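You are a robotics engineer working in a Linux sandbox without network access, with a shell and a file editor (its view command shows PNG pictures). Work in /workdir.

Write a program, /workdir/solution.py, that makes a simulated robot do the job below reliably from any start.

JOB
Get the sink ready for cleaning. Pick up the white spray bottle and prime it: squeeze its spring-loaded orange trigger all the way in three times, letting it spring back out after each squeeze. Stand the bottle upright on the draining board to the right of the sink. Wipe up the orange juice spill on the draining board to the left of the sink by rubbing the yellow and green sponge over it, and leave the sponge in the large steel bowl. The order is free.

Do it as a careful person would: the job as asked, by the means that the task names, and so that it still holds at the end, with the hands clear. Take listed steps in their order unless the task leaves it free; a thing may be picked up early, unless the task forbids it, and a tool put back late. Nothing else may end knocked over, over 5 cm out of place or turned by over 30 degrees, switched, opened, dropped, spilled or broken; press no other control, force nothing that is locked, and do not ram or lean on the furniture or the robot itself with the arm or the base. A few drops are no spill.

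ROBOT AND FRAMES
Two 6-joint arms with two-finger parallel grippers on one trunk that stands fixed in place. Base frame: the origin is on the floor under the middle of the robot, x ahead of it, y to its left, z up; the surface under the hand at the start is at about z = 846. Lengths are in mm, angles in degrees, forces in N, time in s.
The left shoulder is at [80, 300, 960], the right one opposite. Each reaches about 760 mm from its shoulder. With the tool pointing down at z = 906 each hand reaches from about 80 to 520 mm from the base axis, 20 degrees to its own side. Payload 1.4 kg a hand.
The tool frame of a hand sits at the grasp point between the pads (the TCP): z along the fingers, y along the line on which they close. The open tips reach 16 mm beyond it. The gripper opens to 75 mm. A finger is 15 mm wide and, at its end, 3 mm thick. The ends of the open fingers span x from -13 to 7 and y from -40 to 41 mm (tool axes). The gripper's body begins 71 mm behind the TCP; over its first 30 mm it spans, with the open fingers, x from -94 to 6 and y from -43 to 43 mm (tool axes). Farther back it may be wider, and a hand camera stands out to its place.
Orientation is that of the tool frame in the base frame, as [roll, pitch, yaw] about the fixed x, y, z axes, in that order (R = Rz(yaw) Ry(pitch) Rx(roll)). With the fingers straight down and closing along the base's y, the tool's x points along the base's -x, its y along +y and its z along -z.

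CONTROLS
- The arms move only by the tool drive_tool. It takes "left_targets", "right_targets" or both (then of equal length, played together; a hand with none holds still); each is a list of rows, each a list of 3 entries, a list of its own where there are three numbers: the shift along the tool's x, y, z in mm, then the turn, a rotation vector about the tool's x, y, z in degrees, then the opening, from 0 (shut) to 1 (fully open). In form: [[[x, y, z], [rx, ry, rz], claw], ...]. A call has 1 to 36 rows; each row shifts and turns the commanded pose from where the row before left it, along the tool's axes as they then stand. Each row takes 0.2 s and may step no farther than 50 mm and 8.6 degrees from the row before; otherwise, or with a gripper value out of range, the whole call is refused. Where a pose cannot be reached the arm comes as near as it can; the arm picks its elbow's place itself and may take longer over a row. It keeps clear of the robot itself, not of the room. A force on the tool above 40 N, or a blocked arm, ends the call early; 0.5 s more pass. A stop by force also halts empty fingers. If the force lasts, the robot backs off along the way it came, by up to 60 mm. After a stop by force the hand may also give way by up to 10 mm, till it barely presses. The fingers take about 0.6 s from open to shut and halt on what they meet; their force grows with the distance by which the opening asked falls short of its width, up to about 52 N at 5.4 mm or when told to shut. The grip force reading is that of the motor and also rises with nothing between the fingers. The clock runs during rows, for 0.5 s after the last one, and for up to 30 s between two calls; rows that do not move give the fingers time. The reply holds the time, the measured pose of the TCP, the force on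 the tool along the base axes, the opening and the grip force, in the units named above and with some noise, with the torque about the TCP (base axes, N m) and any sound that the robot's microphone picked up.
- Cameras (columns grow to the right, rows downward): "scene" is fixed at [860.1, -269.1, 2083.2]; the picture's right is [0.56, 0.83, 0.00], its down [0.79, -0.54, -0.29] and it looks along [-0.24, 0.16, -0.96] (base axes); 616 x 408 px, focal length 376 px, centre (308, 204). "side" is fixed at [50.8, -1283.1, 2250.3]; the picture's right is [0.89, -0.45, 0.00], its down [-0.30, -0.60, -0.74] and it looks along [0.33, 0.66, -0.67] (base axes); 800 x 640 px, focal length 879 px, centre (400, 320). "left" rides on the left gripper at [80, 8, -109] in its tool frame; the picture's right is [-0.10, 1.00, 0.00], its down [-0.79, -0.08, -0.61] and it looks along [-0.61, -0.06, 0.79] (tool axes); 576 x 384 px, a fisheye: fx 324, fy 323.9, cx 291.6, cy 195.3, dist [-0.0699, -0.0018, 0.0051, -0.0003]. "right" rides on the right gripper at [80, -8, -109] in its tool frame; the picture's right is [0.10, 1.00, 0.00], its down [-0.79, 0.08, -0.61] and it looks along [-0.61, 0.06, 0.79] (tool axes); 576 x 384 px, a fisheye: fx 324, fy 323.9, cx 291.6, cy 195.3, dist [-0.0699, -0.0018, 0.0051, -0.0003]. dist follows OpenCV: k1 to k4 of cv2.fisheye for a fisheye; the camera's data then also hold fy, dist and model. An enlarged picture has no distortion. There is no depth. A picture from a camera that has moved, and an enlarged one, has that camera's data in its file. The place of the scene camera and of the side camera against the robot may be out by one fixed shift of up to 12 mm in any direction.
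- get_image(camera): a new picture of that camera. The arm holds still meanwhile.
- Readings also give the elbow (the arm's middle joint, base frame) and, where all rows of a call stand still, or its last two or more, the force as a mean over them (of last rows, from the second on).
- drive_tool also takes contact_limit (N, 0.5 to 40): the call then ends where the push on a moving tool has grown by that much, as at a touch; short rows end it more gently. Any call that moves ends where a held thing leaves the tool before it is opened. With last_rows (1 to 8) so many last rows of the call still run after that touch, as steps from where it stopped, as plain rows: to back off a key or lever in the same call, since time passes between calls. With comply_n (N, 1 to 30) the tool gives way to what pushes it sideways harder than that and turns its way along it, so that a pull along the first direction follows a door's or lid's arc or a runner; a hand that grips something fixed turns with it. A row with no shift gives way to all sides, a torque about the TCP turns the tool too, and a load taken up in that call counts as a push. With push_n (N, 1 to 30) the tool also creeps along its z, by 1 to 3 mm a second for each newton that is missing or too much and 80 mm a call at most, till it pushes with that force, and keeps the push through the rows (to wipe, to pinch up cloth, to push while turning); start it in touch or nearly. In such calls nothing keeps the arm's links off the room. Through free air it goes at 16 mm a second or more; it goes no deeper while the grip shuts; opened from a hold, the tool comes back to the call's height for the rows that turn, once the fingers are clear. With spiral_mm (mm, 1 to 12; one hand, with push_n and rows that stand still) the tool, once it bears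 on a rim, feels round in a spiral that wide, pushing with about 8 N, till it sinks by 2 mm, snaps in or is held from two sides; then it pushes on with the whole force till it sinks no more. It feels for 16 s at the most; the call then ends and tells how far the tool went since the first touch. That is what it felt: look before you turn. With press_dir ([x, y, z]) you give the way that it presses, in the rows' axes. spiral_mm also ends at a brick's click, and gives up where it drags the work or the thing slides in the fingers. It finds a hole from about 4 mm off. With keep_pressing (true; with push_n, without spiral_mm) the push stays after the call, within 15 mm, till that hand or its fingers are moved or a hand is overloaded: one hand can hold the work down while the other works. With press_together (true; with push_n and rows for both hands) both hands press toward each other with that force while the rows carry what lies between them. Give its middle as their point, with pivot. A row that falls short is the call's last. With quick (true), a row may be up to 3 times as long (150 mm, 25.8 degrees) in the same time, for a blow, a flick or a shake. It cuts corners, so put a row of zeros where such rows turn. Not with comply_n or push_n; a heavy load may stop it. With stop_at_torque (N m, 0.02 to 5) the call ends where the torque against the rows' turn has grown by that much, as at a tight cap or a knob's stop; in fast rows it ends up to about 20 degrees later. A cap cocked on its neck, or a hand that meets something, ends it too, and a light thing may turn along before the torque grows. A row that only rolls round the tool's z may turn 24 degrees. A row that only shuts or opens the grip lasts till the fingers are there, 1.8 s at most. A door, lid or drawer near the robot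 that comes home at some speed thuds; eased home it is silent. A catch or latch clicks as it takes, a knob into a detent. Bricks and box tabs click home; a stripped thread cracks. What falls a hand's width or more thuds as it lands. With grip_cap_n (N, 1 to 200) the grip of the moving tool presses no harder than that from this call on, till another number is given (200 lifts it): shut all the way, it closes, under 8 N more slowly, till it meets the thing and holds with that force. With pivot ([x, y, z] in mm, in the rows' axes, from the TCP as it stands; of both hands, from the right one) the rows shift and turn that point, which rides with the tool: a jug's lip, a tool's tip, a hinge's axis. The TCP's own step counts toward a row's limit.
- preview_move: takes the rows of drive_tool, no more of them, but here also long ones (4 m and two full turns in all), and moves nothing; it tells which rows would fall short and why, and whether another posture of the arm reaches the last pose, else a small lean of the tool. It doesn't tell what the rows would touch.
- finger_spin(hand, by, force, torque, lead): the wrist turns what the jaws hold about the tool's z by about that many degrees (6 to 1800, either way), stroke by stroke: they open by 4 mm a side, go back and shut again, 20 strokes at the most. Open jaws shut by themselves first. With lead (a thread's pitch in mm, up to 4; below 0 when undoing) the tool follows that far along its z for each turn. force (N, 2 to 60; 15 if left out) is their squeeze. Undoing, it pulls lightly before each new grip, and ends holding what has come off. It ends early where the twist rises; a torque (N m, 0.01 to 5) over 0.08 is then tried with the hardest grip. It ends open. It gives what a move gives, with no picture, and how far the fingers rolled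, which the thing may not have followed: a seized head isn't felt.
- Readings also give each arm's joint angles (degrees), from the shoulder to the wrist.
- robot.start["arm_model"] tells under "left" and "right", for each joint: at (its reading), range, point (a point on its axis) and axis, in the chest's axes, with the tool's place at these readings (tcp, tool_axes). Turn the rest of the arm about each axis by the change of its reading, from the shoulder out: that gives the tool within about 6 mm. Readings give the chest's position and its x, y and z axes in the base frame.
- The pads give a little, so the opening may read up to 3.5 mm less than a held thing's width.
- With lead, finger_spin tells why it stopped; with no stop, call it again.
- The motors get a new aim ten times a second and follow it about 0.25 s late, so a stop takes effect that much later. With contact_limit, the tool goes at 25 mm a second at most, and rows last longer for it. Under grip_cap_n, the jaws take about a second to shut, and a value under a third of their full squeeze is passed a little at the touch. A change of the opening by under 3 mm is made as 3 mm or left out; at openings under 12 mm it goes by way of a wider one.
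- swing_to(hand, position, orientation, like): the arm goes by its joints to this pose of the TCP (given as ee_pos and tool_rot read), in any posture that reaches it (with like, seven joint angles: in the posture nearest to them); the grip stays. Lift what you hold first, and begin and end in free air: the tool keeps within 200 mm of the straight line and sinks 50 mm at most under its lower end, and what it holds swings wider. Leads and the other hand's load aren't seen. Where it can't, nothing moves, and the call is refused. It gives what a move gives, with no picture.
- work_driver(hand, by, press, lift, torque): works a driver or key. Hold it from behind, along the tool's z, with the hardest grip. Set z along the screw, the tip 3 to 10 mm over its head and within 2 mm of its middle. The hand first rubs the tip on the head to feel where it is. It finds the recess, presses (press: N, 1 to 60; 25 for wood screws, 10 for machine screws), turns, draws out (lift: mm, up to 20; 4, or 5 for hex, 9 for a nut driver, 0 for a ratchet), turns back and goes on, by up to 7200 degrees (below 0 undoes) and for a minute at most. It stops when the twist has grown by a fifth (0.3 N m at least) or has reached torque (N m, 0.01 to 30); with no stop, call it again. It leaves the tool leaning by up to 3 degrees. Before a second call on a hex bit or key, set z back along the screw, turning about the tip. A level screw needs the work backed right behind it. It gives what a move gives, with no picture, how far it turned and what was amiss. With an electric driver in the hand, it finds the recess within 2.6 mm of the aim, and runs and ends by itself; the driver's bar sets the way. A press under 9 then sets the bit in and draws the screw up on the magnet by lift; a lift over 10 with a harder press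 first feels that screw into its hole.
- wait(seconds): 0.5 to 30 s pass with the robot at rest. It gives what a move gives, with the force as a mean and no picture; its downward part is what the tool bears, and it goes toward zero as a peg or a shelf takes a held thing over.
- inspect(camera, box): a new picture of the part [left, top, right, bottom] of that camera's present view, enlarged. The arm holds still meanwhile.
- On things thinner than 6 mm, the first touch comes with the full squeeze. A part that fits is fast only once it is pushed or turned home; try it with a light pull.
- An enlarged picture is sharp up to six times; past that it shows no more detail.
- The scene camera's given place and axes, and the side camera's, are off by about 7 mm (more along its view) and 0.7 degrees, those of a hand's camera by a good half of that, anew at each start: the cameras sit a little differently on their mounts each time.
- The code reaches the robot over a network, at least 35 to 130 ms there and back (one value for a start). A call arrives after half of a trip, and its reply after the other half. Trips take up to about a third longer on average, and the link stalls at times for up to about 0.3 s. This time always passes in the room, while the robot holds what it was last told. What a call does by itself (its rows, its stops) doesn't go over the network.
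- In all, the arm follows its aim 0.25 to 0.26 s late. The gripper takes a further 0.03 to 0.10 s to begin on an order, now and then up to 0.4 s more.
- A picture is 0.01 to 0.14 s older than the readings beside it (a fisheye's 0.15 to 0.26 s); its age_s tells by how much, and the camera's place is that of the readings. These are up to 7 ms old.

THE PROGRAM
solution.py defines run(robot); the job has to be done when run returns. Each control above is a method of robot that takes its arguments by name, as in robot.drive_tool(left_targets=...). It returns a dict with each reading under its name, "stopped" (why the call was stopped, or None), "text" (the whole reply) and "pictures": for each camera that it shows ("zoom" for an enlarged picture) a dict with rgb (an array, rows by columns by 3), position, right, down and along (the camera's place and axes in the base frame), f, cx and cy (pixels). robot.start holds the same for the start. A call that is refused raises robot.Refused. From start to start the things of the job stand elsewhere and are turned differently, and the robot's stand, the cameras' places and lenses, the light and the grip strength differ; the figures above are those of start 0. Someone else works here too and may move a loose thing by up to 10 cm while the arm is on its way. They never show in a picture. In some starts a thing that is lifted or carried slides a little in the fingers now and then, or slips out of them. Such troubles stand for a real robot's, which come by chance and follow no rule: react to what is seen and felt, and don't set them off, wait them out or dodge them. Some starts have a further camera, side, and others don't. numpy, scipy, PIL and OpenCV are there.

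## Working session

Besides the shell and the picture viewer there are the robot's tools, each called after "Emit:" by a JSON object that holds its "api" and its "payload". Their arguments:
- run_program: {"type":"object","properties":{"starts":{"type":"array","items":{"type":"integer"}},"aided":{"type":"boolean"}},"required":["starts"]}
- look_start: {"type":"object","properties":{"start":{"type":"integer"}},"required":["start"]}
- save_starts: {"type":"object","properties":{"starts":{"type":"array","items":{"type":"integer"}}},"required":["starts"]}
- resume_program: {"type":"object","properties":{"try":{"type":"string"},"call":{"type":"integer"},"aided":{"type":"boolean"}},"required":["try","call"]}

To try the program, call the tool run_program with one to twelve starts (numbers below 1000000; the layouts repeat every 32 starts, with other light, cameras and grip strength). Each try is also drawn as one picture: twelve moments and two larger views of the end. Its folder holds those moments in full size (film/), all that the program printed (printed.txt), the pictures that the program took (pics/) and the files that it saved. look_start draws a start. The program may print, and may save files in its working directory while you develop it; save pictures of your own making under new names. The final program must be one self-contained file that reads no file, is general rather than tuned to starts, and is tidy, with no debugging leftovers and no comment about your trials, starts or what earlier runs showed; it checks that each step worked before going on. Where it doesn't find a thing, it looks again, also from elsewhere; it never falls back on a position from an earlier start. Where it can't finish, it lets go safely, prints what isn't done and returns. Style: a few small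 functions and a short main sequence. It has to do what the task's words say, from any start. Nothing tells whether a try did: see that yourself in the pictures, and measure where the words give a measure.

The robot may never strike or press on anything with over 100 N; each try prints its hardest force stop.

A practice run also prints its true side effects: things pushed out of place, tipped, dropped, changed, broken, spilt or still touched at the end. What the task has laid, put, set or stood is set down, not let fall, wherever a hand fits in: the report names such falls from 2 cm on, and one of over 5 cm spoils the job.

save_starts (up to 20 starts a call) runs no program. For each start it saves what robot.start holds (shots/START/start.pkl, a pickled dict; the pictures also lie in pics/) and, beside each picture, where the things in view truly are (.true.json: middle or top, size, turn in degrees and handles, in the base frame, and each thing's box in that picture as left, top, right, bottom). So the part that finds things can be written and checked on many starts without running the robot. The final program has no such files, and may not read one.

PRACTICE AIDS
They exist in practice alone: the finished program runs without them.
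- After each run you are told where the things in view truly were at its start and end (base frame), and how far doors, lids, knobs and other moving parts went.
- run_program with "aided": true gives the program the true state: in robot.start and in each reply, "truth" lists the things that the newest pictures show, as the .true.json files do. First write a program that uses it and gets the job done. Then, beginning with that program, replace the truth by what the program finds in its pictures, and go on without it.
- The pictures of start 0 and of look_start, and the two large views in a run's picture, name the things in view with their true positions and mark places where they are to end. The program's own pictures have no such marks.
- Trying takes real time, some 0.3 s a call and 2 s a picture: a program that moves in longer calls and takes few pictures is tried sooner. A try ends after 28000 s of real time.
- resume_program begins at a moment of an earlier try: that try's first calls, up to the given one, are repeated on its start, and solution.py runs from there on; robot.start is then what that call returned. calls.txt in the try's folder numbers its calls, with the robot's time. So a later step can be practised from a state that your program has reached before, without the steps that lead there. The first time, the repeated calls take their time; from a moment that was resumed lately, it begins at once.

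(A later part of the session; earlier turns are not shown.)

View /workdir/runs/015_start0/film.png

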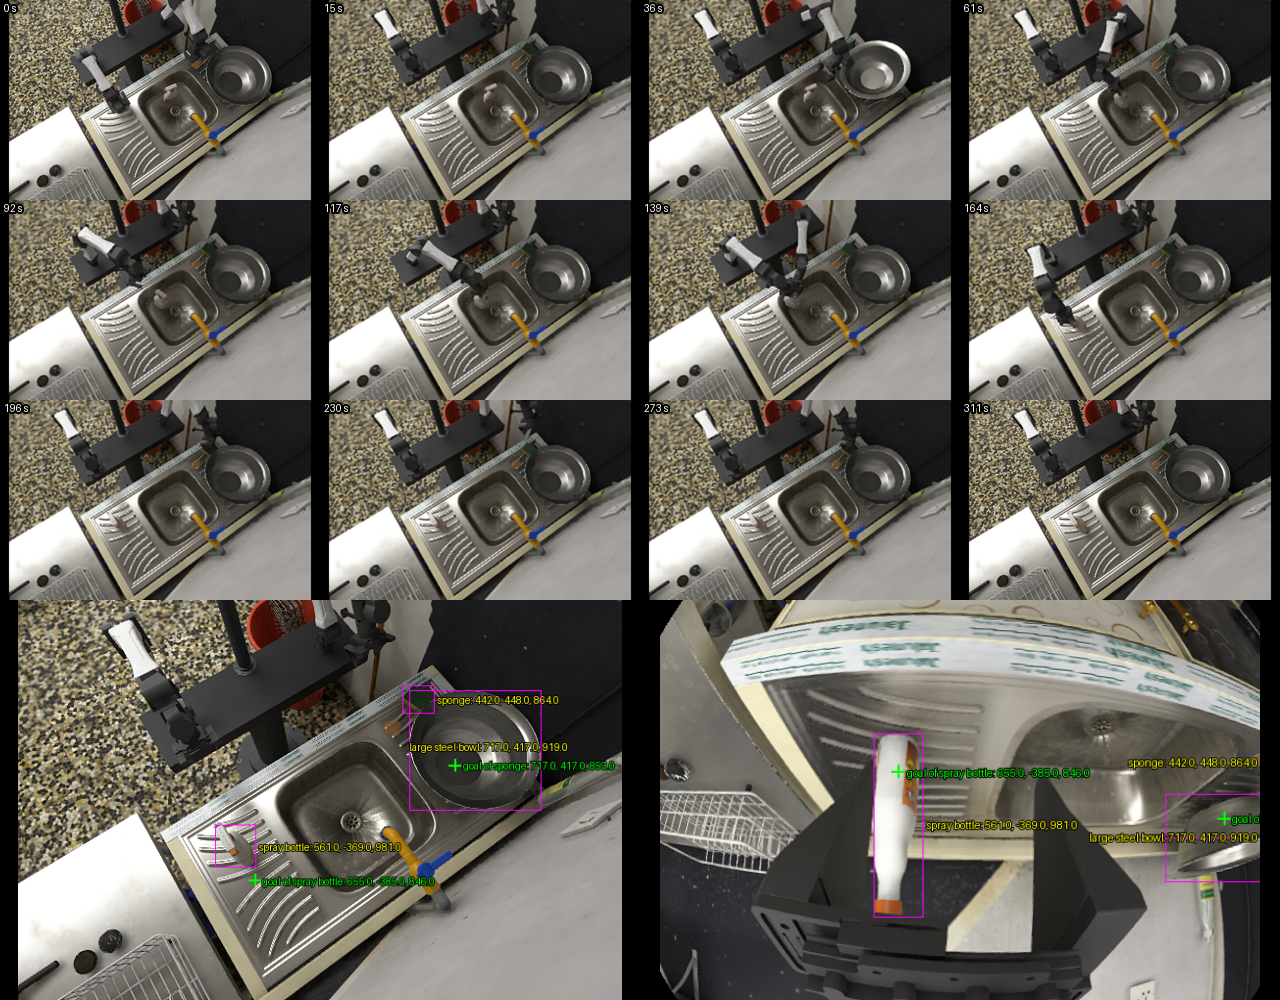

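```bash
cd /workdir; ls; ls src dev runs; wc -l src/*; cat src/a_head.py src/b_cam.py
```

```text
__pycache__
dev
pics
runs
shots
solution.py
src
start0
dev:
build.sh
cam.py
data.py
dbg.py
e1.py
e2.py
e3.py
e4.py
e5.py
e6.py
e7.py
e8.py
e9.py
ik2.py
ims.py
kin.py
lib0.py
logm.py
m.png
m1.png
m2.png
mont.py
refine.py
s.sh
stiff.py
summ.py
t.py
tb.py
tf.py

runs:
003_start0
004_start0
005_start10
007_start1
007_start2
007_start4
007_start6
007_start8
007_start9
008_start10
009_start10
010_start10
011_start10
012_start10
013_start10
014_start0
014_start1
014_start4
014_start5
014_start7
014_start8
015_start0
015_start1
015_start4
015_start5
015_start7
015_start8
016_start8
017_start8

src:
a_head.py
b_cam.py
c_fit.py
d_hand.py
e_find.py
f_bottle.py
g_sponge.py
h_main.py
   94 src/a_head.py
   80 src/b_cam.py
  107 src/c_fit.py
  199 src/d_hand.py
   73 src/e_find.py
  161 src/f_bottle.py
  164 src/g_sponge.py
   42 src/h_main.py
  920 total
"""Prime the spray bottle, stand it on the right draining board, wipe up the spill, sponge into the bowl.

Lengths are in mm and angles in degrees. The arms' readings are a few degrees off, so every
grasp is steered by what the hand's own camera sees of the thing.
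"""
import itertools
from types import SimpleNamespace

import cv2
import numpy as np
from scipy import ndimage
from scipy.optimize import minimize
from scipy.spatial.transform import Rotation

UP = np.array([0.0, 0.0, 1.0])


class Trouble(Exception):
    """A step cannot be done."""


# ---------------------------------------------------------------- geometry

def turn(yaw, pitch=0.0, roll=0.0):
    return Rotation.from_euler("ZYX", [yaw, pitch, roll], degrees=True).as_matrix()


def aim(yaw, pitch, roll=0.0):
    """Tool axes with the fingers pointing toward yaw and down by pitch."""
    return turn(yaw, pitch, roll) @ turn(0, 90)


def toward(yaw):
    return turn(yaw)[:, 0]


def bearing(v):
    return np.degrees(np.arctan2(v[1], v[0]))


def wrap(angle):
    return (angle + 180) % 360 - 180


def unit(v):
    return v / np.linalg.norm(v, axis=-1, keepdims=True)


def prism(outline, half):
    return np.array([[x, side * half, z] for x, z in outline for side in (-1, 1)], float)


def drum(*rings, count=20):
    t = np.linspace(0, 2 * np.pi, count, endpoint=False)
    return np.vstack([np.c_[a * np.cos(t), b * np.sin(t), z + 0 * t] for z, a, b in rings])


# ---------------------------------------------------------------- shapes of the things

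# The bottle as convex parts: origin in the collar, x toward the nozzle.
BOTTLE = [
    ("white", drum((-100, 48, 26), (-48.5, 18.5, 18.5))),
    ("white", drum((-48.5, 18.5, 18.5), (-36, 14, 14))),
    ("white", drum((-36, 14, 14), (-9.5, 14, 14))),
    ("orange", drum((-9.5, 16.4, 16.4), (9.5, 16.4, 16.4))),
    ("orange", drum((9.5, 11, 11), (21, 11, 11))),
    ("white", prism([(-38, 21), (-32.5, 42.5), (-25, 49.5), (40, 51.5), (43, 49), (43, 31), (9, 21)], 12.3)),
    ("white", prism([(-42, 11), (-34, 8.5), (-14.5, 21), (-38, 21)], 11.6)),
    ("orange", prism([(43, 35), (43, 49), (57.5, 49), (57.5, 35)], 7.6)),
    ("orange", prism([(31.5, 28), (39, 30), (46, 4.5), (39.5, 3.5)], 6.6)),
    ("orange", prism([(39.5, 3.5), (46, 4.5), (44, -17.5), (38.5, -17.5)], 6.6)),
]
COLLAR = 220.0  # the collar's height over the bottle's foot
BOTTLE_WEIGHT = 7.5  # N

# The sponge lying flat, foam up or scouring pad up: origin in its middle, x along its length.
SPONGES = [[(colour, prism([(-45, low), (45, low), (45, high), (-45, high)], 30))
            for colour, low, high in (("yellow", -13 * up, 6 * up), ("green", 6 * up, 13 * up))] for up in (1, -1)]

# The bowl's wall as radius and height under its rim.
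BOWL = np.array([(0, -141), (83, -141), (122, -116), (146, -86), (161, -52), (172, -10), (203, 0)], float)

# The face of a finger that grips, as x and z of the tool.
FINGER = np.array([(7, 12), (2, 16), (-5, 15), (-37, -28), (-94, -60), (7, -60)], float)

# Balls that cover the hand: x, y, z of the tool and radius.
HAND = np.array([(87, 0, -120, 24), (50, 0, -122, 10), (15, 0, -122, 10), (-44, 0, -120, 32), (-44, 0, -170, 36),
                 (-85, 0, -170, 34), (-44, 0, -235, 36)]
                + [(x, side * y, z, r) for side in (-1, 1)
                   for x, y, z, r in ((-14, 44, -72, 23), (-45, 44, -72, 23), (-76, 44, -72, 23), (-25, 46, -38, 14))], float)

# The sink, from the middle of its basin at the height of the draining boards.
BASIN_DEPTH = 151.0
LEFT_WALL = 605.0


# ---------------------------------------------------------------- pictures

def picture(robot, camera):
    pic = dict(robot.get_image(camera=camera)["pictures"][camera])
    pic["seen"] = np.pad(np.ones(np.subtract(pic["rgb"].shape[:2], 2), np.float32), 1)
    return pic


def project(pic, points):
    d = points - pic["position"]
    x, y, z = d @ pic["right"], d @ pic["down"], d @ pic["along"]
    if pic.get("model") == "fisheye":
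        r = np.hypot(x, y) + 1e-9
        t = np.arctan2(r, z)
        scale = t * np.polyval([*pic["dist"][::-1], 1], t * t) / r
    else:
        scale = 1 / np.maximum(z, 1.0)
    return np.stack([pic["cx"] + pic["f"] * x * scale, pic["cy"] + pic.get("fy", pic["f"]) * y * scale], -1)


def sample(pic, points, image=None):
    """What the picture shows at a grid of points in the room."""
    uv = project(pic, points).astype(np.float32)
    return cv2.remap(pic["rgb"] if image is None else image, uv[..., 0], uv[..., 1], cv2.INTER_LINEAR,
                     borderMode=cv2.BORDER_REPLICATE)


def close_up(pic, point, half=100, scale=1.5):
    """An upright, undistorted cut-out round a point, with scale pixels to the mm there."""
    along = unit(point - pic["position"])
    right = unit(np.cross(along, UP))
    down = np.cross(along, right)
    steps = np.arange(-half * scale, half * scale + 1) / scale
    grid = point + steps[None, :, None] * right + steps[:, None, None] * down
    return dict(rgb=sample(pic, grid), seen=sample(pic, grid, pic["seen"]), position=pic["position"],
                right=right, down=down, along=along, cx=half * scale, cy=half * scale,
                f=scale * np.linalg.norm(point - pic["position"]), scale=scale)


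def top_view(pic, middle, half, step):
    """The picture laid on the level plane through a point; its grid holds each pixel's place."""
    grid = middle + lattice((*half, 0), step).reshape(2 * half[0] // step + 1, -1, 3)
    return dict(rgb=sample(pic, grid), seen=sample(pic, grid, pic["seen"]), grid=grid)


def ramp(value, low, high):
    return np.clip((value - low) / (high - low), 0, 1)


def hsv(rgb):
    smooth = cv2.GaussianBlur(rgb.astype(np.float32), (0, 0), 0.7) + 2
    hue, sat, val = cv2.split(cv2.cvtColor(smooth / 257, cv2.COLOR_RGB2HSV))
    return wrap(hue), sat, val


def bottle_colours(view):
    """For each telling colour of a thing, how much a pixel speaks for it (+) or against it (-)."""
    hue, sat, val = hsv(view["rgb"])
    orange = ramp(sat, 0.38, 0.66) * ramp(abs(hue - 18), 21, 15) * ramp(val, 0.05, 0.09)
    return {"orange": (2 * orange - 1) * view["seen"]}


def sponge_colours(view):
    hue, sat, val = hsv(view["rgb"])
    green = ramp(sat, 0.15, 0.3) * ramp(abs(hue - 125), 55, 40) * ramp(val, 0.08, 0.13)
    yellow = ramp(sat, 0.28, 0.42) * ramp(abs(hue - 54), 18, 12) * ramp(val, 0.2, 0.35)
    return {"green": (2 * green - 1) * view["seen"], "yellow": 0.6 * (2 * yellow - 1) * view["seen"]}


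def draw(view, parts, position, axes):
    """A picture of a shape: each pixel holds 1 + the number of the part that it shows."""
    eye = (view["position"] - position) @ axes
    canvas = np.zeros(view["rgb"].shape[:2], np.uint8)
    gaps = [np.linalg.norm(np.clip(eye, corners.min(0), corners.max(0)) - eye) for _, corners in parts]
    for k in np.argsort(gaps)[::-1]:
        outline = project(view, position + parts[k][1] @ axes.T)
        cv2.fillConvexPoly(canvas, cv2.convexHull(np.int32(outline * 16)), int(k) + 1, shift=4)
    return canvas
```

```bash
cd /workdir; cat src/c_fit.py src/d_hand.py
```

```text
def numbers(parts, name):
    return [k + 1 for k, (colour, _) in enumerate(parts) if colour == name]


def contours(view):
    """How much each pixel speaks for an outline running through it."""
    light = np.log(cv2.GaussianBlur(view["rgb"].astype(np.float32), (0, 0), 0.5 * view["scale"] + 0.3) + 10)
    slope = np.sqrt((np.square(np.gradient(light, axis=(0, 1))).sum(0)).max(2)) * view["scale"]
    strength = slope / (slope + 0.08)
    return (strength - cv2.GaussianBlur(strength, (0, 0), 3 * view["scale"])) * cv2.erode(view["seen"], np.ones((5, 5)))


def agreement(view, parts, colours, outlines, position, axes):
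    """The area (mm2) on which a shape and the picture agree, less that on which they differ."""
    canvas = draw(view, parts, position, axes)
    rim = cv2.morphologyEx(np.minimum(canvas, 1), cv2.MORPH_GRADIENT, cv2.getStructuringElement(cv2.MORPH_CROSS, (3, 3)))
    total = 2.0 * view["scale"] * cv2.sumElems(cv2.copyTo(outlines, rim))[0]
    for name, votes in colours.items():
        table = np.zeros(256, np.uint8)
        table[numbers(parts, name)] = 1
        total += cv2.sumElems(cv2.copyTo(votes, cv2.LUT(canvas, table)))[0]
    return total / view["scale"] ** 2


def descend(cost, size, steps, tries):
    best = np.zeros(size)
    for step in steps:
        simplex = np.vstack([best, best + step * np.eye(size)])
        found = minimize(cost, best, method="Nelder-Mead",
                         options=dict(initial_simplex=simplex, maxfev=tries, xatol=0.1, fatol=1e9))
        best = found.x
    return best


def fit_shape(view, parts, colours, position, axes, steps=(8, 3, 1.5), tries=250):
    """Shift, turn and lean a shape till it matches the picture."""
    shifts = np.array([view["right"], view["down"], 3 * view["along"]])
    level, outlines = np.cross(UP, view["right"]), contours(view)

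    def pose(v):
        return position + v[:3] @ shifts, Rotation.from_rotvec(v[4] * level, degrees=True).as_matrix() @ axes @ turn(2 * v[3])

    def cost(v):
        return 0.3 * v[4] ** 2 - agreement(view, parts, colours, outlines, *pose(v))

    best = descend(cost, 5, steps, tries)
    return -cost(best), *pose(best)


def slide(view, parts, colours, position, axes):
    """The shape shifted across the picture to where it matches best, with that match."""
    canvas = draw(view, parts, position, axes)
    votes = sum(cv2.filter2D(colours[name], -1, np.float32(np.isin(canvas, numbers(parts, name))),
                             borderType=cv2.BORDER_CONSTANT) for name in colours)
    _, best, _, (column, row) = cv2.minMaxLoc(votes)
    shift = (column - view["cx"]) * view["right"] + (row - view["cy"]) * view["down"]
    return best / view["scale"] ** 2, position + shift * np.linalg.norm(position - view["position"]) / view["f"]


def search_shape(pic, shapes, colours_of, near, yaws):
    """The best pose near a point for any of the shapes and yaws: (match, position, axes, shape)."""
    view = close_up(pic, near, 120, 0.8)
    colours = colours_of(view)
    rough = [(*slide(view, parts, colours, near + share * (near - pic["position"]), turn(yaw)), turn(yaw), parts)
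             for parts in shapes for yaw in yaws for share in (-0.24, -0.12, 0, 0.12)]
    rough.sort(key=lambda found: -found[0])
    fine = [(*fit_shape(view, parts, colours, position, axes, (6,), 150), parts) for _, position, axes, parts in rough[:6]]
    _, position, axes, parts = max(fine, key=lambda found: found[0])
    view = close_up(pic, position, 80, 2.5)
    return *fit_shape(view, parts, colours_of(view), position, axes, (3, 1.5)), parts


def edge(start, end, across, count):
    """Pairs of points along a line, one on its brighter side and one on its darker side."""
    line = np.linspace(start, end, count)
    return np.stack([line + across, line - across], 1)


def lattice(half, step):
    return np.array(list(itertools.product(*[np.arange(-h, h + s / 2, s) for h, s in np.broadcast(half, step)])))


def brightness(pic):
    light = np.log(cv2.GaussianBlur(pic["rgb"].mean(2).astype(np.float32), (0, 0), 0.7) + 10)
    return np.where(pic["seen"] < 0.5, np.float32("nan"), light)


def straddle(pic, light, pairs, shifts, signed=True):
    """For each shift, how well pairs of points straddle edges in the picture (0 to 1).

    A shift is x, y, z and, if there are five numbers, a slope along x and along y.
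    """
    scores = []
    for some in np.array_split(shifts, len(shifts) // 2000 + 1):
        moved = pairs + some[:, None, None, :3]
        if some.shape[1] == 5:
            moved[..., 2] += (some[:, 3:] @ pairs[:, 0, :2].T)[..., None]
        step = np.nan_to_num(sample(pic, moved[:, :, 0], light) - sample(pic, moved[:, :, 1], light))
        scores.extend(np.tanh(3 * (step if signed else abs(step))).mean(1))
    return np.array(scores)


def match_edges(pic, pairs, shifts):
    scores = straddle(pic, brightness(pic), pairs, shifts)
    return shifts[np.argmax(scores)], scores.max()


# ---------------------------------------------------------------- the arms

def posture(side, pose):
    """The arm at a pose: how far it is from its limits (mm of reach or degrees), and its soft joints.

    The joints are listed from the hand inward, each as a point, an axis and a stiffness (N m / rad).
    """
    position, axes = pose
    base, wrist = np.array([60, 300 if side == "left" else -300, 960]), position - axes @ [43.6, 0, 166.5]
    plane = turn(bearing(wrist - base))
    x, y, z = (plane.T @ axes).T
    link = np.arctan2(-z[2], z[0])
    across = -np.array([np.sin(link), 0, np.cos(link)])
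    shoulder, carpus = base + 20 * plane[:, 0], wrist - 74 * plane @ [np.cos(link), 0, -np.sin(link)]
    out, _, up = (carpus - shoulder) @ plane
    upper, fore, span = 264.0, 252.3, np.hypot(out, up)
    rise = np.arctan2(up, out) + np.arccos(np.clip((upper**2 + span**2 - fore**2) / (2 * upper * span), -1, 1))
    bend = np.pi - np.arccos(np.clip((upper**2 + fore**2 - span**2) / (2 * upper * fore), -1, 1))
    elbow = shoulder + upper * plane @ [np.cos(rise), 0, np.sin(rise)]
    pitch, yaw, roll, bend = np.degrees([link + rise - bend, np.arcsin(z[1]), np.arctan2(across @ y, across @ x), bend])
    slack = min(upper + fore - span, 88 - abs(pitch - 13.8), 75 - abs(yaw), 118 - abs(roll), 150 - bend)
    return slack, [(wrist, axes[:, 2], 10), (wrist, plane @ across, 10), (carpus, plane[:, 1], 10),
                   (elbow, plane[:, 1], 80), (shoulder, plane[:, 1], 80)]


def braced(side, pose, force):
    """The pose to command for the hand to stay at a pose while it exerts a force."""
    position, axes = pose
    for point, axis, stiffness in posture(side, pose)[1]:
        bend = Rotation.from_rotvec(axis * (axis @ np.cross(pose[0] - point, force)) / (1000 * stiffness)).as_matrix()
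        position, axes = point + bend @ (position - point), bend @ axes
    return position, axes


def between(start, end, share):
    swing = Rotation.from_matrix(start[1].T @ end[1]).as_rotvec()
    return start[0] + share * (end[0] - start[0]), start[1] @ Rotation.from_rotvec(share * swing).as_matrix()


def legs(start, end, length, angle):
    """Poses along the straight way to a pose, no farther apart than a length and an angle."""
    swing = np.degrees(Rotation.from_matrix(start[1].T @ end[1]).magnitude())
    count = int(max(np.linalg.norm(end[0] - start[0]) / length, swing / angle)) + 1
    return [between(start, end, (k + 1) / count) for k in range(count)]


def backed(pose, back=0.0, up=0.0):
    return pose[0] - back * pose[1][:, 2] + up * UP, pose[1]


class Hand:
    """An arm with its gripper. A pose is a position and the tool's axes.

    The joints are soft: the command is braced for the force that the hand is to exert,
    and trimmed by what the hand was last seen to fall short.
    """

    def __init__(self, robot, side):
        self.robot, self.side, self.claw = robot, side, 1.0
        self.lens_error, self.held = np.zeros(3), []
        self.read(robot.start)
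        self.command = self.goal = self.pose
        self.relax()

    def relax(self):
        self.force, self.trim = np.zeros(3), (np.zeros(3), np.eye(3))

    def read(self, reply):
        self.position = np.array(reply[self.side + "_ee_pos"], float)
        self.axes = turn(*reply[self.side + "_tool_rot"][::-1])
        self.pose = self.position, self.axes
        self.width, self.squeeze = reply[self.side + "_gripper_width"], reply[self.side + "_gripper_force"]
        self.reply = reply

    def drive(self, rows, **options):
        for first in range(0, len(rows), 36):
            self.read(self.robot.drive_tool(**{self.side + "_targets": rows[first:first + 36]}, **options))
            if self.reply["stopped"]:
                self.command = self.goal = self.pose
                raise Trouble(f"the {self.side} hand was {self.reply['stopped']}")
            if "out of reach" in self.reply["text"]:
                self.command, self.goal = braced(self.side, self.pose, self.force), self.pose
                if self.force.any():
                    raise Trouble(f"the {self.side} hand does not reach far enough")
                return

    def pause(self, rows=1, **options):
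        self.drive([[[0, 0, 0], [0, 0, 0], self.claw]] * rows, **options)

    def rows_to(self, pose, step):
        """The rows for a straight line to a pose, with step mm to a row."""
        rows = []
        for self.goal in legs(self.goal, pose, step, step / 5):
            position, axes = braced(self.side, self.goal, self.force)
            for ahead in legs(self.command, (position + self.trim[0], self.trim[1] @ axes), min(2 * step, 48), 8):
                shift = (ahead[0] - self.command[0]) @ self.command[1]
                swing = Rotation.from_matrix(self.command[1].T @ ahead[1]).as_rotvec(degrees=True)
                rows.append([shift.tolist(), swing.tolist(), self.claw])
                self.command = ahead
        return rows

    def go(self, *poses, step=35.0):
        self.drive([row for pose in poses for row in self.rows_to(pose, step)])

    def steer(self, pose, within=2.0, tries=3, step=20.0):
        """Go to a pose and work off what the joints' friction leaves."""
        for _ in range(tries):
            self.go(pose, step=step)
            miss = pose[0] - self.position
            if np.linalg.norm(miss) < within:
                break
            self.trim = np.clip(self.trim[0] + 0.8 * miss, -20, 20), between(self.pose, pose, 0.8)[1] @ self.axes.T @ self.trim[1]

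    def grip(self, claw, force=200):
        self.claw = claw
        self.pause(2, grip_cap_n=force)
        return self.width

    def look(self):
        """A picture from the hand's camera, with the hand itself marked as hiding the view."""
        self.pause()
        pic = picture(self.robot, self.side)
        pic["position"] = pic["position"] + self.axes @ self.lens_error
        hull = [prism([(7, -68), (7, -90), (-94, -90), (-94, -68)], 60), *self.held]
        for side in (-1, 1):
            inner = np.insert(FINGER, 1, side * (self.width / 2 - 1), axis=1)
            hull.append(np.vstack([inner, inner + np.outer(10 - 0.33 * FINGER[:, 1], [0, side, 0])]))
        for part in hull:
            dense = np.linspace(part[:, None], part[None], 6).reshape(-1, 3)
            cv2.fillConvexPoly(pic["seen"], cv2.convexHull(np.int32(project(pic, self.position + dense @ self.axes.T))), 0)
        return pic

    def calibrate(self):
        """Find from the open fingertips how the camera sits on its mount."""
        self.pause()
        pic = picture(self.robot, self.side)
        pairs = np.vstack([line for s in (-1, 1) for line in (
            edge([-8, 37.5 * s, 12], [-33, 37.5 * s, -23], [0, -s, 0], 15),
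            edge([4, 40.5 * s, 6], [4, 50.5 * s, -23], [0, s, 0], 15),
            edge([-3, 38 * s, 14], [-1, 40 * s, 12], [1, 0, 1.5], 5))])
        shifts = lattice((8, 8), 0.4) @ np.array([[0, 1, 0], [0.83, 0, 0.56]]) @ self.axes.T
        shift, score = match_edges(pic, self.position + pairs @ self.axes.T, shifts)
        if score > 0.35:
            self.lens_error = -shift @ self.axes


def clearance(site, pose):
    """The least gap between the hand and the bowl, the wall or the top of the sink."""
    balls = pose[0] + HAND[:, :3] @ pose[1].T
    off = balls - site.bowl
    wall = np.linspace(BOWL[:-1], BOWL[1:], 8).reshape(-1, 2)
    to_bowl = np.hypot(np.hypot(off[:, :1], off[:, 1:2]) - wall[:, 0], off[:, 2:] - wall[:, 1]).min(1)
    return min(np.min([to_bowl, site.sink[1] + LEFT_WALL - balls[:, 1], balls[:, 2] - site.sink[2]], 0) - HAND[:, 3])


def leeway(site, hand, *poses):
    return min(min(posture(hand.side, pose)[0], clearance(site, pose)) for pose in poses)


def park(hand):
    hand.go((np.array([280, 300 if hand.side == "left" else -300, 1040]), aim(0, 60)))
    if np.linalg.norm(hand.command[0] - hand.position) > 8:
        hand.command = hand.pose


def set_down(hand):
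    """Lower the hand till what it holds rests on something, give up the weight and open."""
    for _ in range(12):
        height = hand.position[2]
        hand.go(backed(hand.goal, 0, -25), step=8)
        if height - hand.position[2] < 8:
            break
    hand.relax()
    hand.go((hand.position - 2 * UP, hand.goal[1]), step=8)
    dbg_state(hand, "stood")
    hand.grip(1)


def withdraw(hand):
    hand.relax()
    hand.held = []
    hand.go(backed(hand.goal, 80), step=25)
    hand.go(backed(hand.goal, 0, 80))
    park(hand)


def let_go(hand):
    """Set down whatever a hand still holds and take the hand away."""
    hand.pause()
    hand.goal = hand.pose
    if hand.claw < 1 and hand.width > 12 and hand.squeeze > 2:
        set_down(hand)
    else:
        hand.command = hand.pose
        hand.grip(1)
    if hand.position[0] > 300:
        withdraw(hand)
```

```bash
cd /workdir; cat src/e_find.py src/f_bottle.py
```

```text
# ---------------------------------------------------------------- finding things

def sink_edges(width):
    """Edges of the sink's bright frame: origin on the top, over the middle of the basin."""
    return np.vstack([
        edge([-257, -520, 8], [-257, 540, 8], [-width, 0, 0], 40), edge([-305, -520, 8], [-305, 580, 8], [width, 0, 0], 40),
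        edge([-250, 555, 8], [-80, 555, 8], [0, width, 0], 15), edge([-290, 600, 8], [-80, 600, 8], [0, -width, 0], 15),
        edge([-250, -530, 12], [290, -530, 12], [0, -width, 0], 30), edge([-280, -571, 12], [290, -571, 12], [0, width, 0], 30),
        edge([303, -520, 20], [303, 200, 20], [width, 0, 0], 30)])


def find_sink(pic):
    rough, _ = match_edges(pic, sink_edges(12), [630, 20, 848] + lattice((120, 180, 36), 12))
    return match_edges(pic, sink_edges(6), rough + lattice((20, 20, 20), 4))


def peaks(top, votes, blur, count):
    """The places where the votes in a top view lie thickest."""
    heap = ndimage.gaussian_filter(np.maximum(votes, 0), blur, mode="constant")
    summit = (heap == ndimage.maximum_filter(heap, 4 * blur)) & (heap > 0.005)
    return top["grid"][summit][np.argsort(-heap[summit])[:count]]


def find_bottle(pic, middle, half=(250, 260)):
    """The upright bottle in a level patch at the height of its collar: its match and its pose."""
    top = top_view(pic, middle, half, 2)
    found = [search_shape(pic, [BOTTLE], bottle_colours, near, range(0, 360, 15))
             for near in peaks(top, bottle_colours(top)["orange"] * top["seen"], 8, 3)]
    found = [(score, (position, axes)) for score, position, axes, _ in found if abs(position[2] - middle[2]) < 50]
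    return max(found, key=lambda one: one[0], default=(0, None))


def find_sponge(pic, middle, half=(150, 220)):
    """The sponge lying in a level patch: its match and its pose."""
    top = top_view(pic, middle, half, 2)
    found = [search_shape(pic, SPONGES, sponge_colours, near - 13 * UP, range(0, 180, 15))
             for near in peaks(top, np.maximum(*sponge_colours(top).values()), 12, 2)]
    found = [(score, (position, axes)) for score, position, axes, _ in found if abs(position[2] - middle[2]) < 55]
    return max(found, key=lambda one: one[0], default=(0, None))


def find_juice(pic, sink):
    """The points of the left draining board that show orange juice."""
    top = top_view(pic, sink + [-130, 380, 0], (124, 170), 2)
    seen = top["seen"] > 0.99
    steel = np.median(top["rgb"][seen], axis=0)
    hue, sat, val = hsv(np.clip(top["rgb"] * steel.mean() / steel, 0, 255))
    juice = ndimage.binary_opening(seen & (abs(hue - 25) < 13) & (sat > 0.2) & (val > 0.12), np.ones((2, 2)))
    dbg_juice(pic, top, juice)
    return top["grid"][juice]


def find_bowl(pic, near):
    """The middle of the bowl's rim, and how well the two edges of its flange match."""
    def circles(width, count):
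        rings = np.vstack([drum((height, radius, radius), count=count) for radius, height in BOWL[-2:]])
        across = unit(np.cross(np.cross(UP, rings), near + rings - pic["position"]))
        return np.stack([rings + width * across, rings - width * across], 1)

    def refine(start):
        steps = np.array([1, 1, 0.5, 0.003, 0.003])
        for width in (3.5, 2):
            pairs = circles(width, 80)
            start = start + steps * descend(lambda v: -straddle(pic, light, pairs, (start + steps * v)[None], False)[0], 5, (2 * width,), 150)
        return straddle(pic, light, pairs, start[None], False)[0], start

    light = brightness(pic)
    shifts = np.r_[near, 0, 0] + lattice((108, 108, 40, 0.06, 0.06), (12, 12, 8, 0.06, 0.06))
    best = np.argsort(-straddle(pic, light, circles(6, 36), shifts, False))
    score, found = max(map(refine, shifts[best[:40]]), key=lambda one: one[0])
    return found, score


# ---------------------------------------------------------------- the bottle

HEAD = np.array([0.0, 0.0, 36.0])  # where the holding hand grips, in the bottle's axes
PINCH = np.array([16.0, 4.0, -19.0])  # where the other hand closes on trigger and collar
SPRAY_YAW = 36.0  # where the nozzle points while priming: across the basin, away from both arms
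SQUEEZES = 3


def yaw_of(pose):
    return bearing(pose[1][:, 0])


def head_pose(bottle, grip):
    """The hand's pose on the bottle's head; a grip is a hand, its yaw against the nozzle and its pitch."""
    return bottle[0] + HEAD, aim(yaw_of(bottle) + grip[1], grip[2])


def pinch_pose(bottle):
    return bottle[0] + turn(yaw_of(bottle)) @ PINCH, aim(yaw_of(bottle) - 90, 6)


def survey_bottle(site):
    """Look from one place after another till the bottle is found, in the basin or on the right draining board."""
    basin, board = (0, 0, COLLAR - BASIN_DEPTH), (0, -370, COLLAR)
    views = [(site.right, (-200, -130, 200), aim(32, 56), basin), (site.left, (-200, 110, 220), aim(-28, 56), basin),
             (site.right, (-290, -260, 280), aim(-25, 48), board)]
    for hand, place, axes, middle in views[::-1] if site.squeezes == SQUEEZES else views:
        hand.go((site.sink + place, axes))
        score, bottle = find_bottle(hand.look(), site.sink + middle)
        dbg_fit(hand, "survey", score, bottle)
        if score > 300:
            return bottle
        park(hand)
    raise Trouble("no upright bottle is seen")


def sight_bottle(hand, bottle, within=45):
    """The bottle's pose as this hand sees it now."""
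    score, position, axes, _ = search_shape(hand.look(), [BOTTLE], bottle_colours, bottle[0], yaw_of(bottle) + np.array([-12, 0, 12]))
    dbg_fit(hand, "sight", score, (position, axes))
    if score < 150 or np.linalg.norm(position - bottle[0]) > within:
        raise Trouble("the bottle is not where it was")
    return position, axes


def stage_pose(site, grip, yaw):
    """The hand's pose with the bottle standing in the near part of the basin, its nozzle toward yaw."""
    return head_pose((site.sink + [-95, -60, COLLAR - BASIN_DEPTH], turn(yaw)), (grip[0], 180 * round(grip[1] / 180), grip[2]))


def way_out(site, pitch):
    """The right hand's poses from priming, over the basin's edge, to above the right draining board."""
    return [head_pose((site.sink + [x, y, COLLAR + lift], turn(yaw)), (site.right, 0, pitch)) for x, y, lift, yaw in (
        (-115, -105, -80, SPRAY_YAW), (-115, -105, 40, 28), (-80, -380, 40, 0))]


def can_prime(site, grip):
    return grip[0] is site.right and abs(grip[1]) < 90 and grip[2] > 20 and leeway(site, site.right, *way_out(site, grip[2])) > 12


def plan_grip(site, bottle):
    """The grip from which the nozzle can be turned closest to the priming direction, that yaw and the room to spare."""
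    plans = []
    for hand, end, pitch in itertools.product((site.right, site.left), (0, 180), (40, 35, 30, 22, 15, 8)):
        def room(pose):
            return leeway(site, hand, pose, backed(pose, 80), backed(pose, 0, 40))

        off = min(range(-180, 180, 6), key=lambda yaw: abs(yaw) + 50 * max(0, 12 - room(stage_pose(site, (hand, end, pitch), SPRAY_YAW + yaw))))
        for skew in (0, -12, 12, -22, 22, -30, 30):
            grip = hand, end + skew, pitch
            spare = room(head_pose(bottle, grip))
            cost = abs(off) + 100 * (not can_prime(site, grip)) + 0.02 * skew**2 - 0.4 * pitch - 0.3 * min(spare, 25) + 30 * max(0, 8 - spare)
            plans.append((cost, grip, SPRAY_YAW + off, spare))
    return min(plans, key=lambda plan: plan[0])[1:]


def approach_bottle(site, bottle):
    """Bring a hand before the head, planning anew from what it sees there."""
    grip, yaw, spare = plan_grip(site, bottle)
    for _ in range(3):
        hand, end = grip[0], grip[1]
        print("plan", hand.side, grip[1:], yaw, spare)
        park(site.left if hand is site.right else site.right)
        hand.go(backed(head_pose(bottle, grip), 130, 50))
        hand.go(backed(head_pose(bottle, grip), 130))
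        bottle = sight_bottle(hand, bottle, 140)
        grip, yaw, spare = plan_grip(site, bottle)
        if grip[0] is hand and abs(grip[1] - end) < 90:
            break
        withdraw(hand)
    print("plan", grip[0].side, grip[1:], yaw, spare)
    if spare < -10 or grip[0] is not hand:
        raise Trouble("the bottle is out of reach")
    return bottle, grip, yaw


def take_bottle(bottle, grip):
    """Close a hand on the flat sides of the head."""
    hand = grip[0]
    for back in (85, 40):
        hand.steer(backed(head_pose(bottle, grip), back), within=5, tries=2)
        bottle = sight_bottle(hand, bottle, 30)
    hand.steer(head_pose(bottle, grip), within=4, tries=2)
    hand.steer(head_pose(sight_bottle(hand, bottle, 20), grip), tries=2)
    hand.grip(0, 12)
    if not 18 < hand.grip(0) < 29:
        hand.grip(1)
        raise Trouble("the fingers did not close on the bottle's head")


def lift_bottle(hand, pose):
    """Take up the bottle's weight and carry it to a pose, coming from above."""
    raised = backed(hand.goal, 0, 35)
    hand.force = BOTTLE_WEIGHT * UP
    hand.go(hand.goal, raised, backed(pose, 0, max(15, raised[0][2] - pose[0][2])), pose, step=20)


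def prime(site):
    """Squeeze the trigger against the collar with the left hand, and let it spring back each time."""
    hand, bottle = site.left, (site.right.position - HEAD, turn(SPRAY_YAW))
    hand.go(backed(pinch_pose(bottle), 110, 80), backed(pinch_pose(bottle), 110, 10))
    for back, within in ((55, 70), (25, 25), (0, 20)):
        bottle = sight_bottle(hand, bottle, within)
        hand.steer(backed(pinch_pose(bottle), back), within=3)
    dbg_pinch(site, bottle)
    while site.squeezes < SQUEEZES:
        width = hand.grip(0, 35)
        full = "click" in hand.reply["text"] or 41 < width < 52
        dbg_pinch(site, bottle)
        hand.grip(1)
        hand.pause(2)
        if not full:
            raise Trouble("the trigger did not go all the way in")
        site.squeezes += 1
    withdraw(hand)


def bottle_move(site):
    """One move with the bottle: turn it in the basin, or prime it and stand it on the board. True if it is there."""
    bottle = survey_bottle(site)
    off = bottle[0] - site.sink - [0, -385, COLLAR]
    if site.squeezes == SQUEEZES and np.all(abs(off) < [160, 110, 50]):
        return True
    bottle, grip, yaw = approach_bottle(site, bottle)
    hand = grip[0]
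    take_bottle(bottle, grip)
    if can_prime(site, grip):
        spraying, *way = way_out(site, grip[2])
        lift_bottle(hand, spraying)
        dbg_state(hand, "lifted")
        if site.squeezes < SQUEEZES:
            prime(site)
        hand.go(*way, step=20)
    else:
        lift_bottle(hand, backed(stage_pose(site, grip, yaw), 0, 25))
    dbg_state(hand, "over")
    set_down(hand)
    withdraw(hand)
    return False
```

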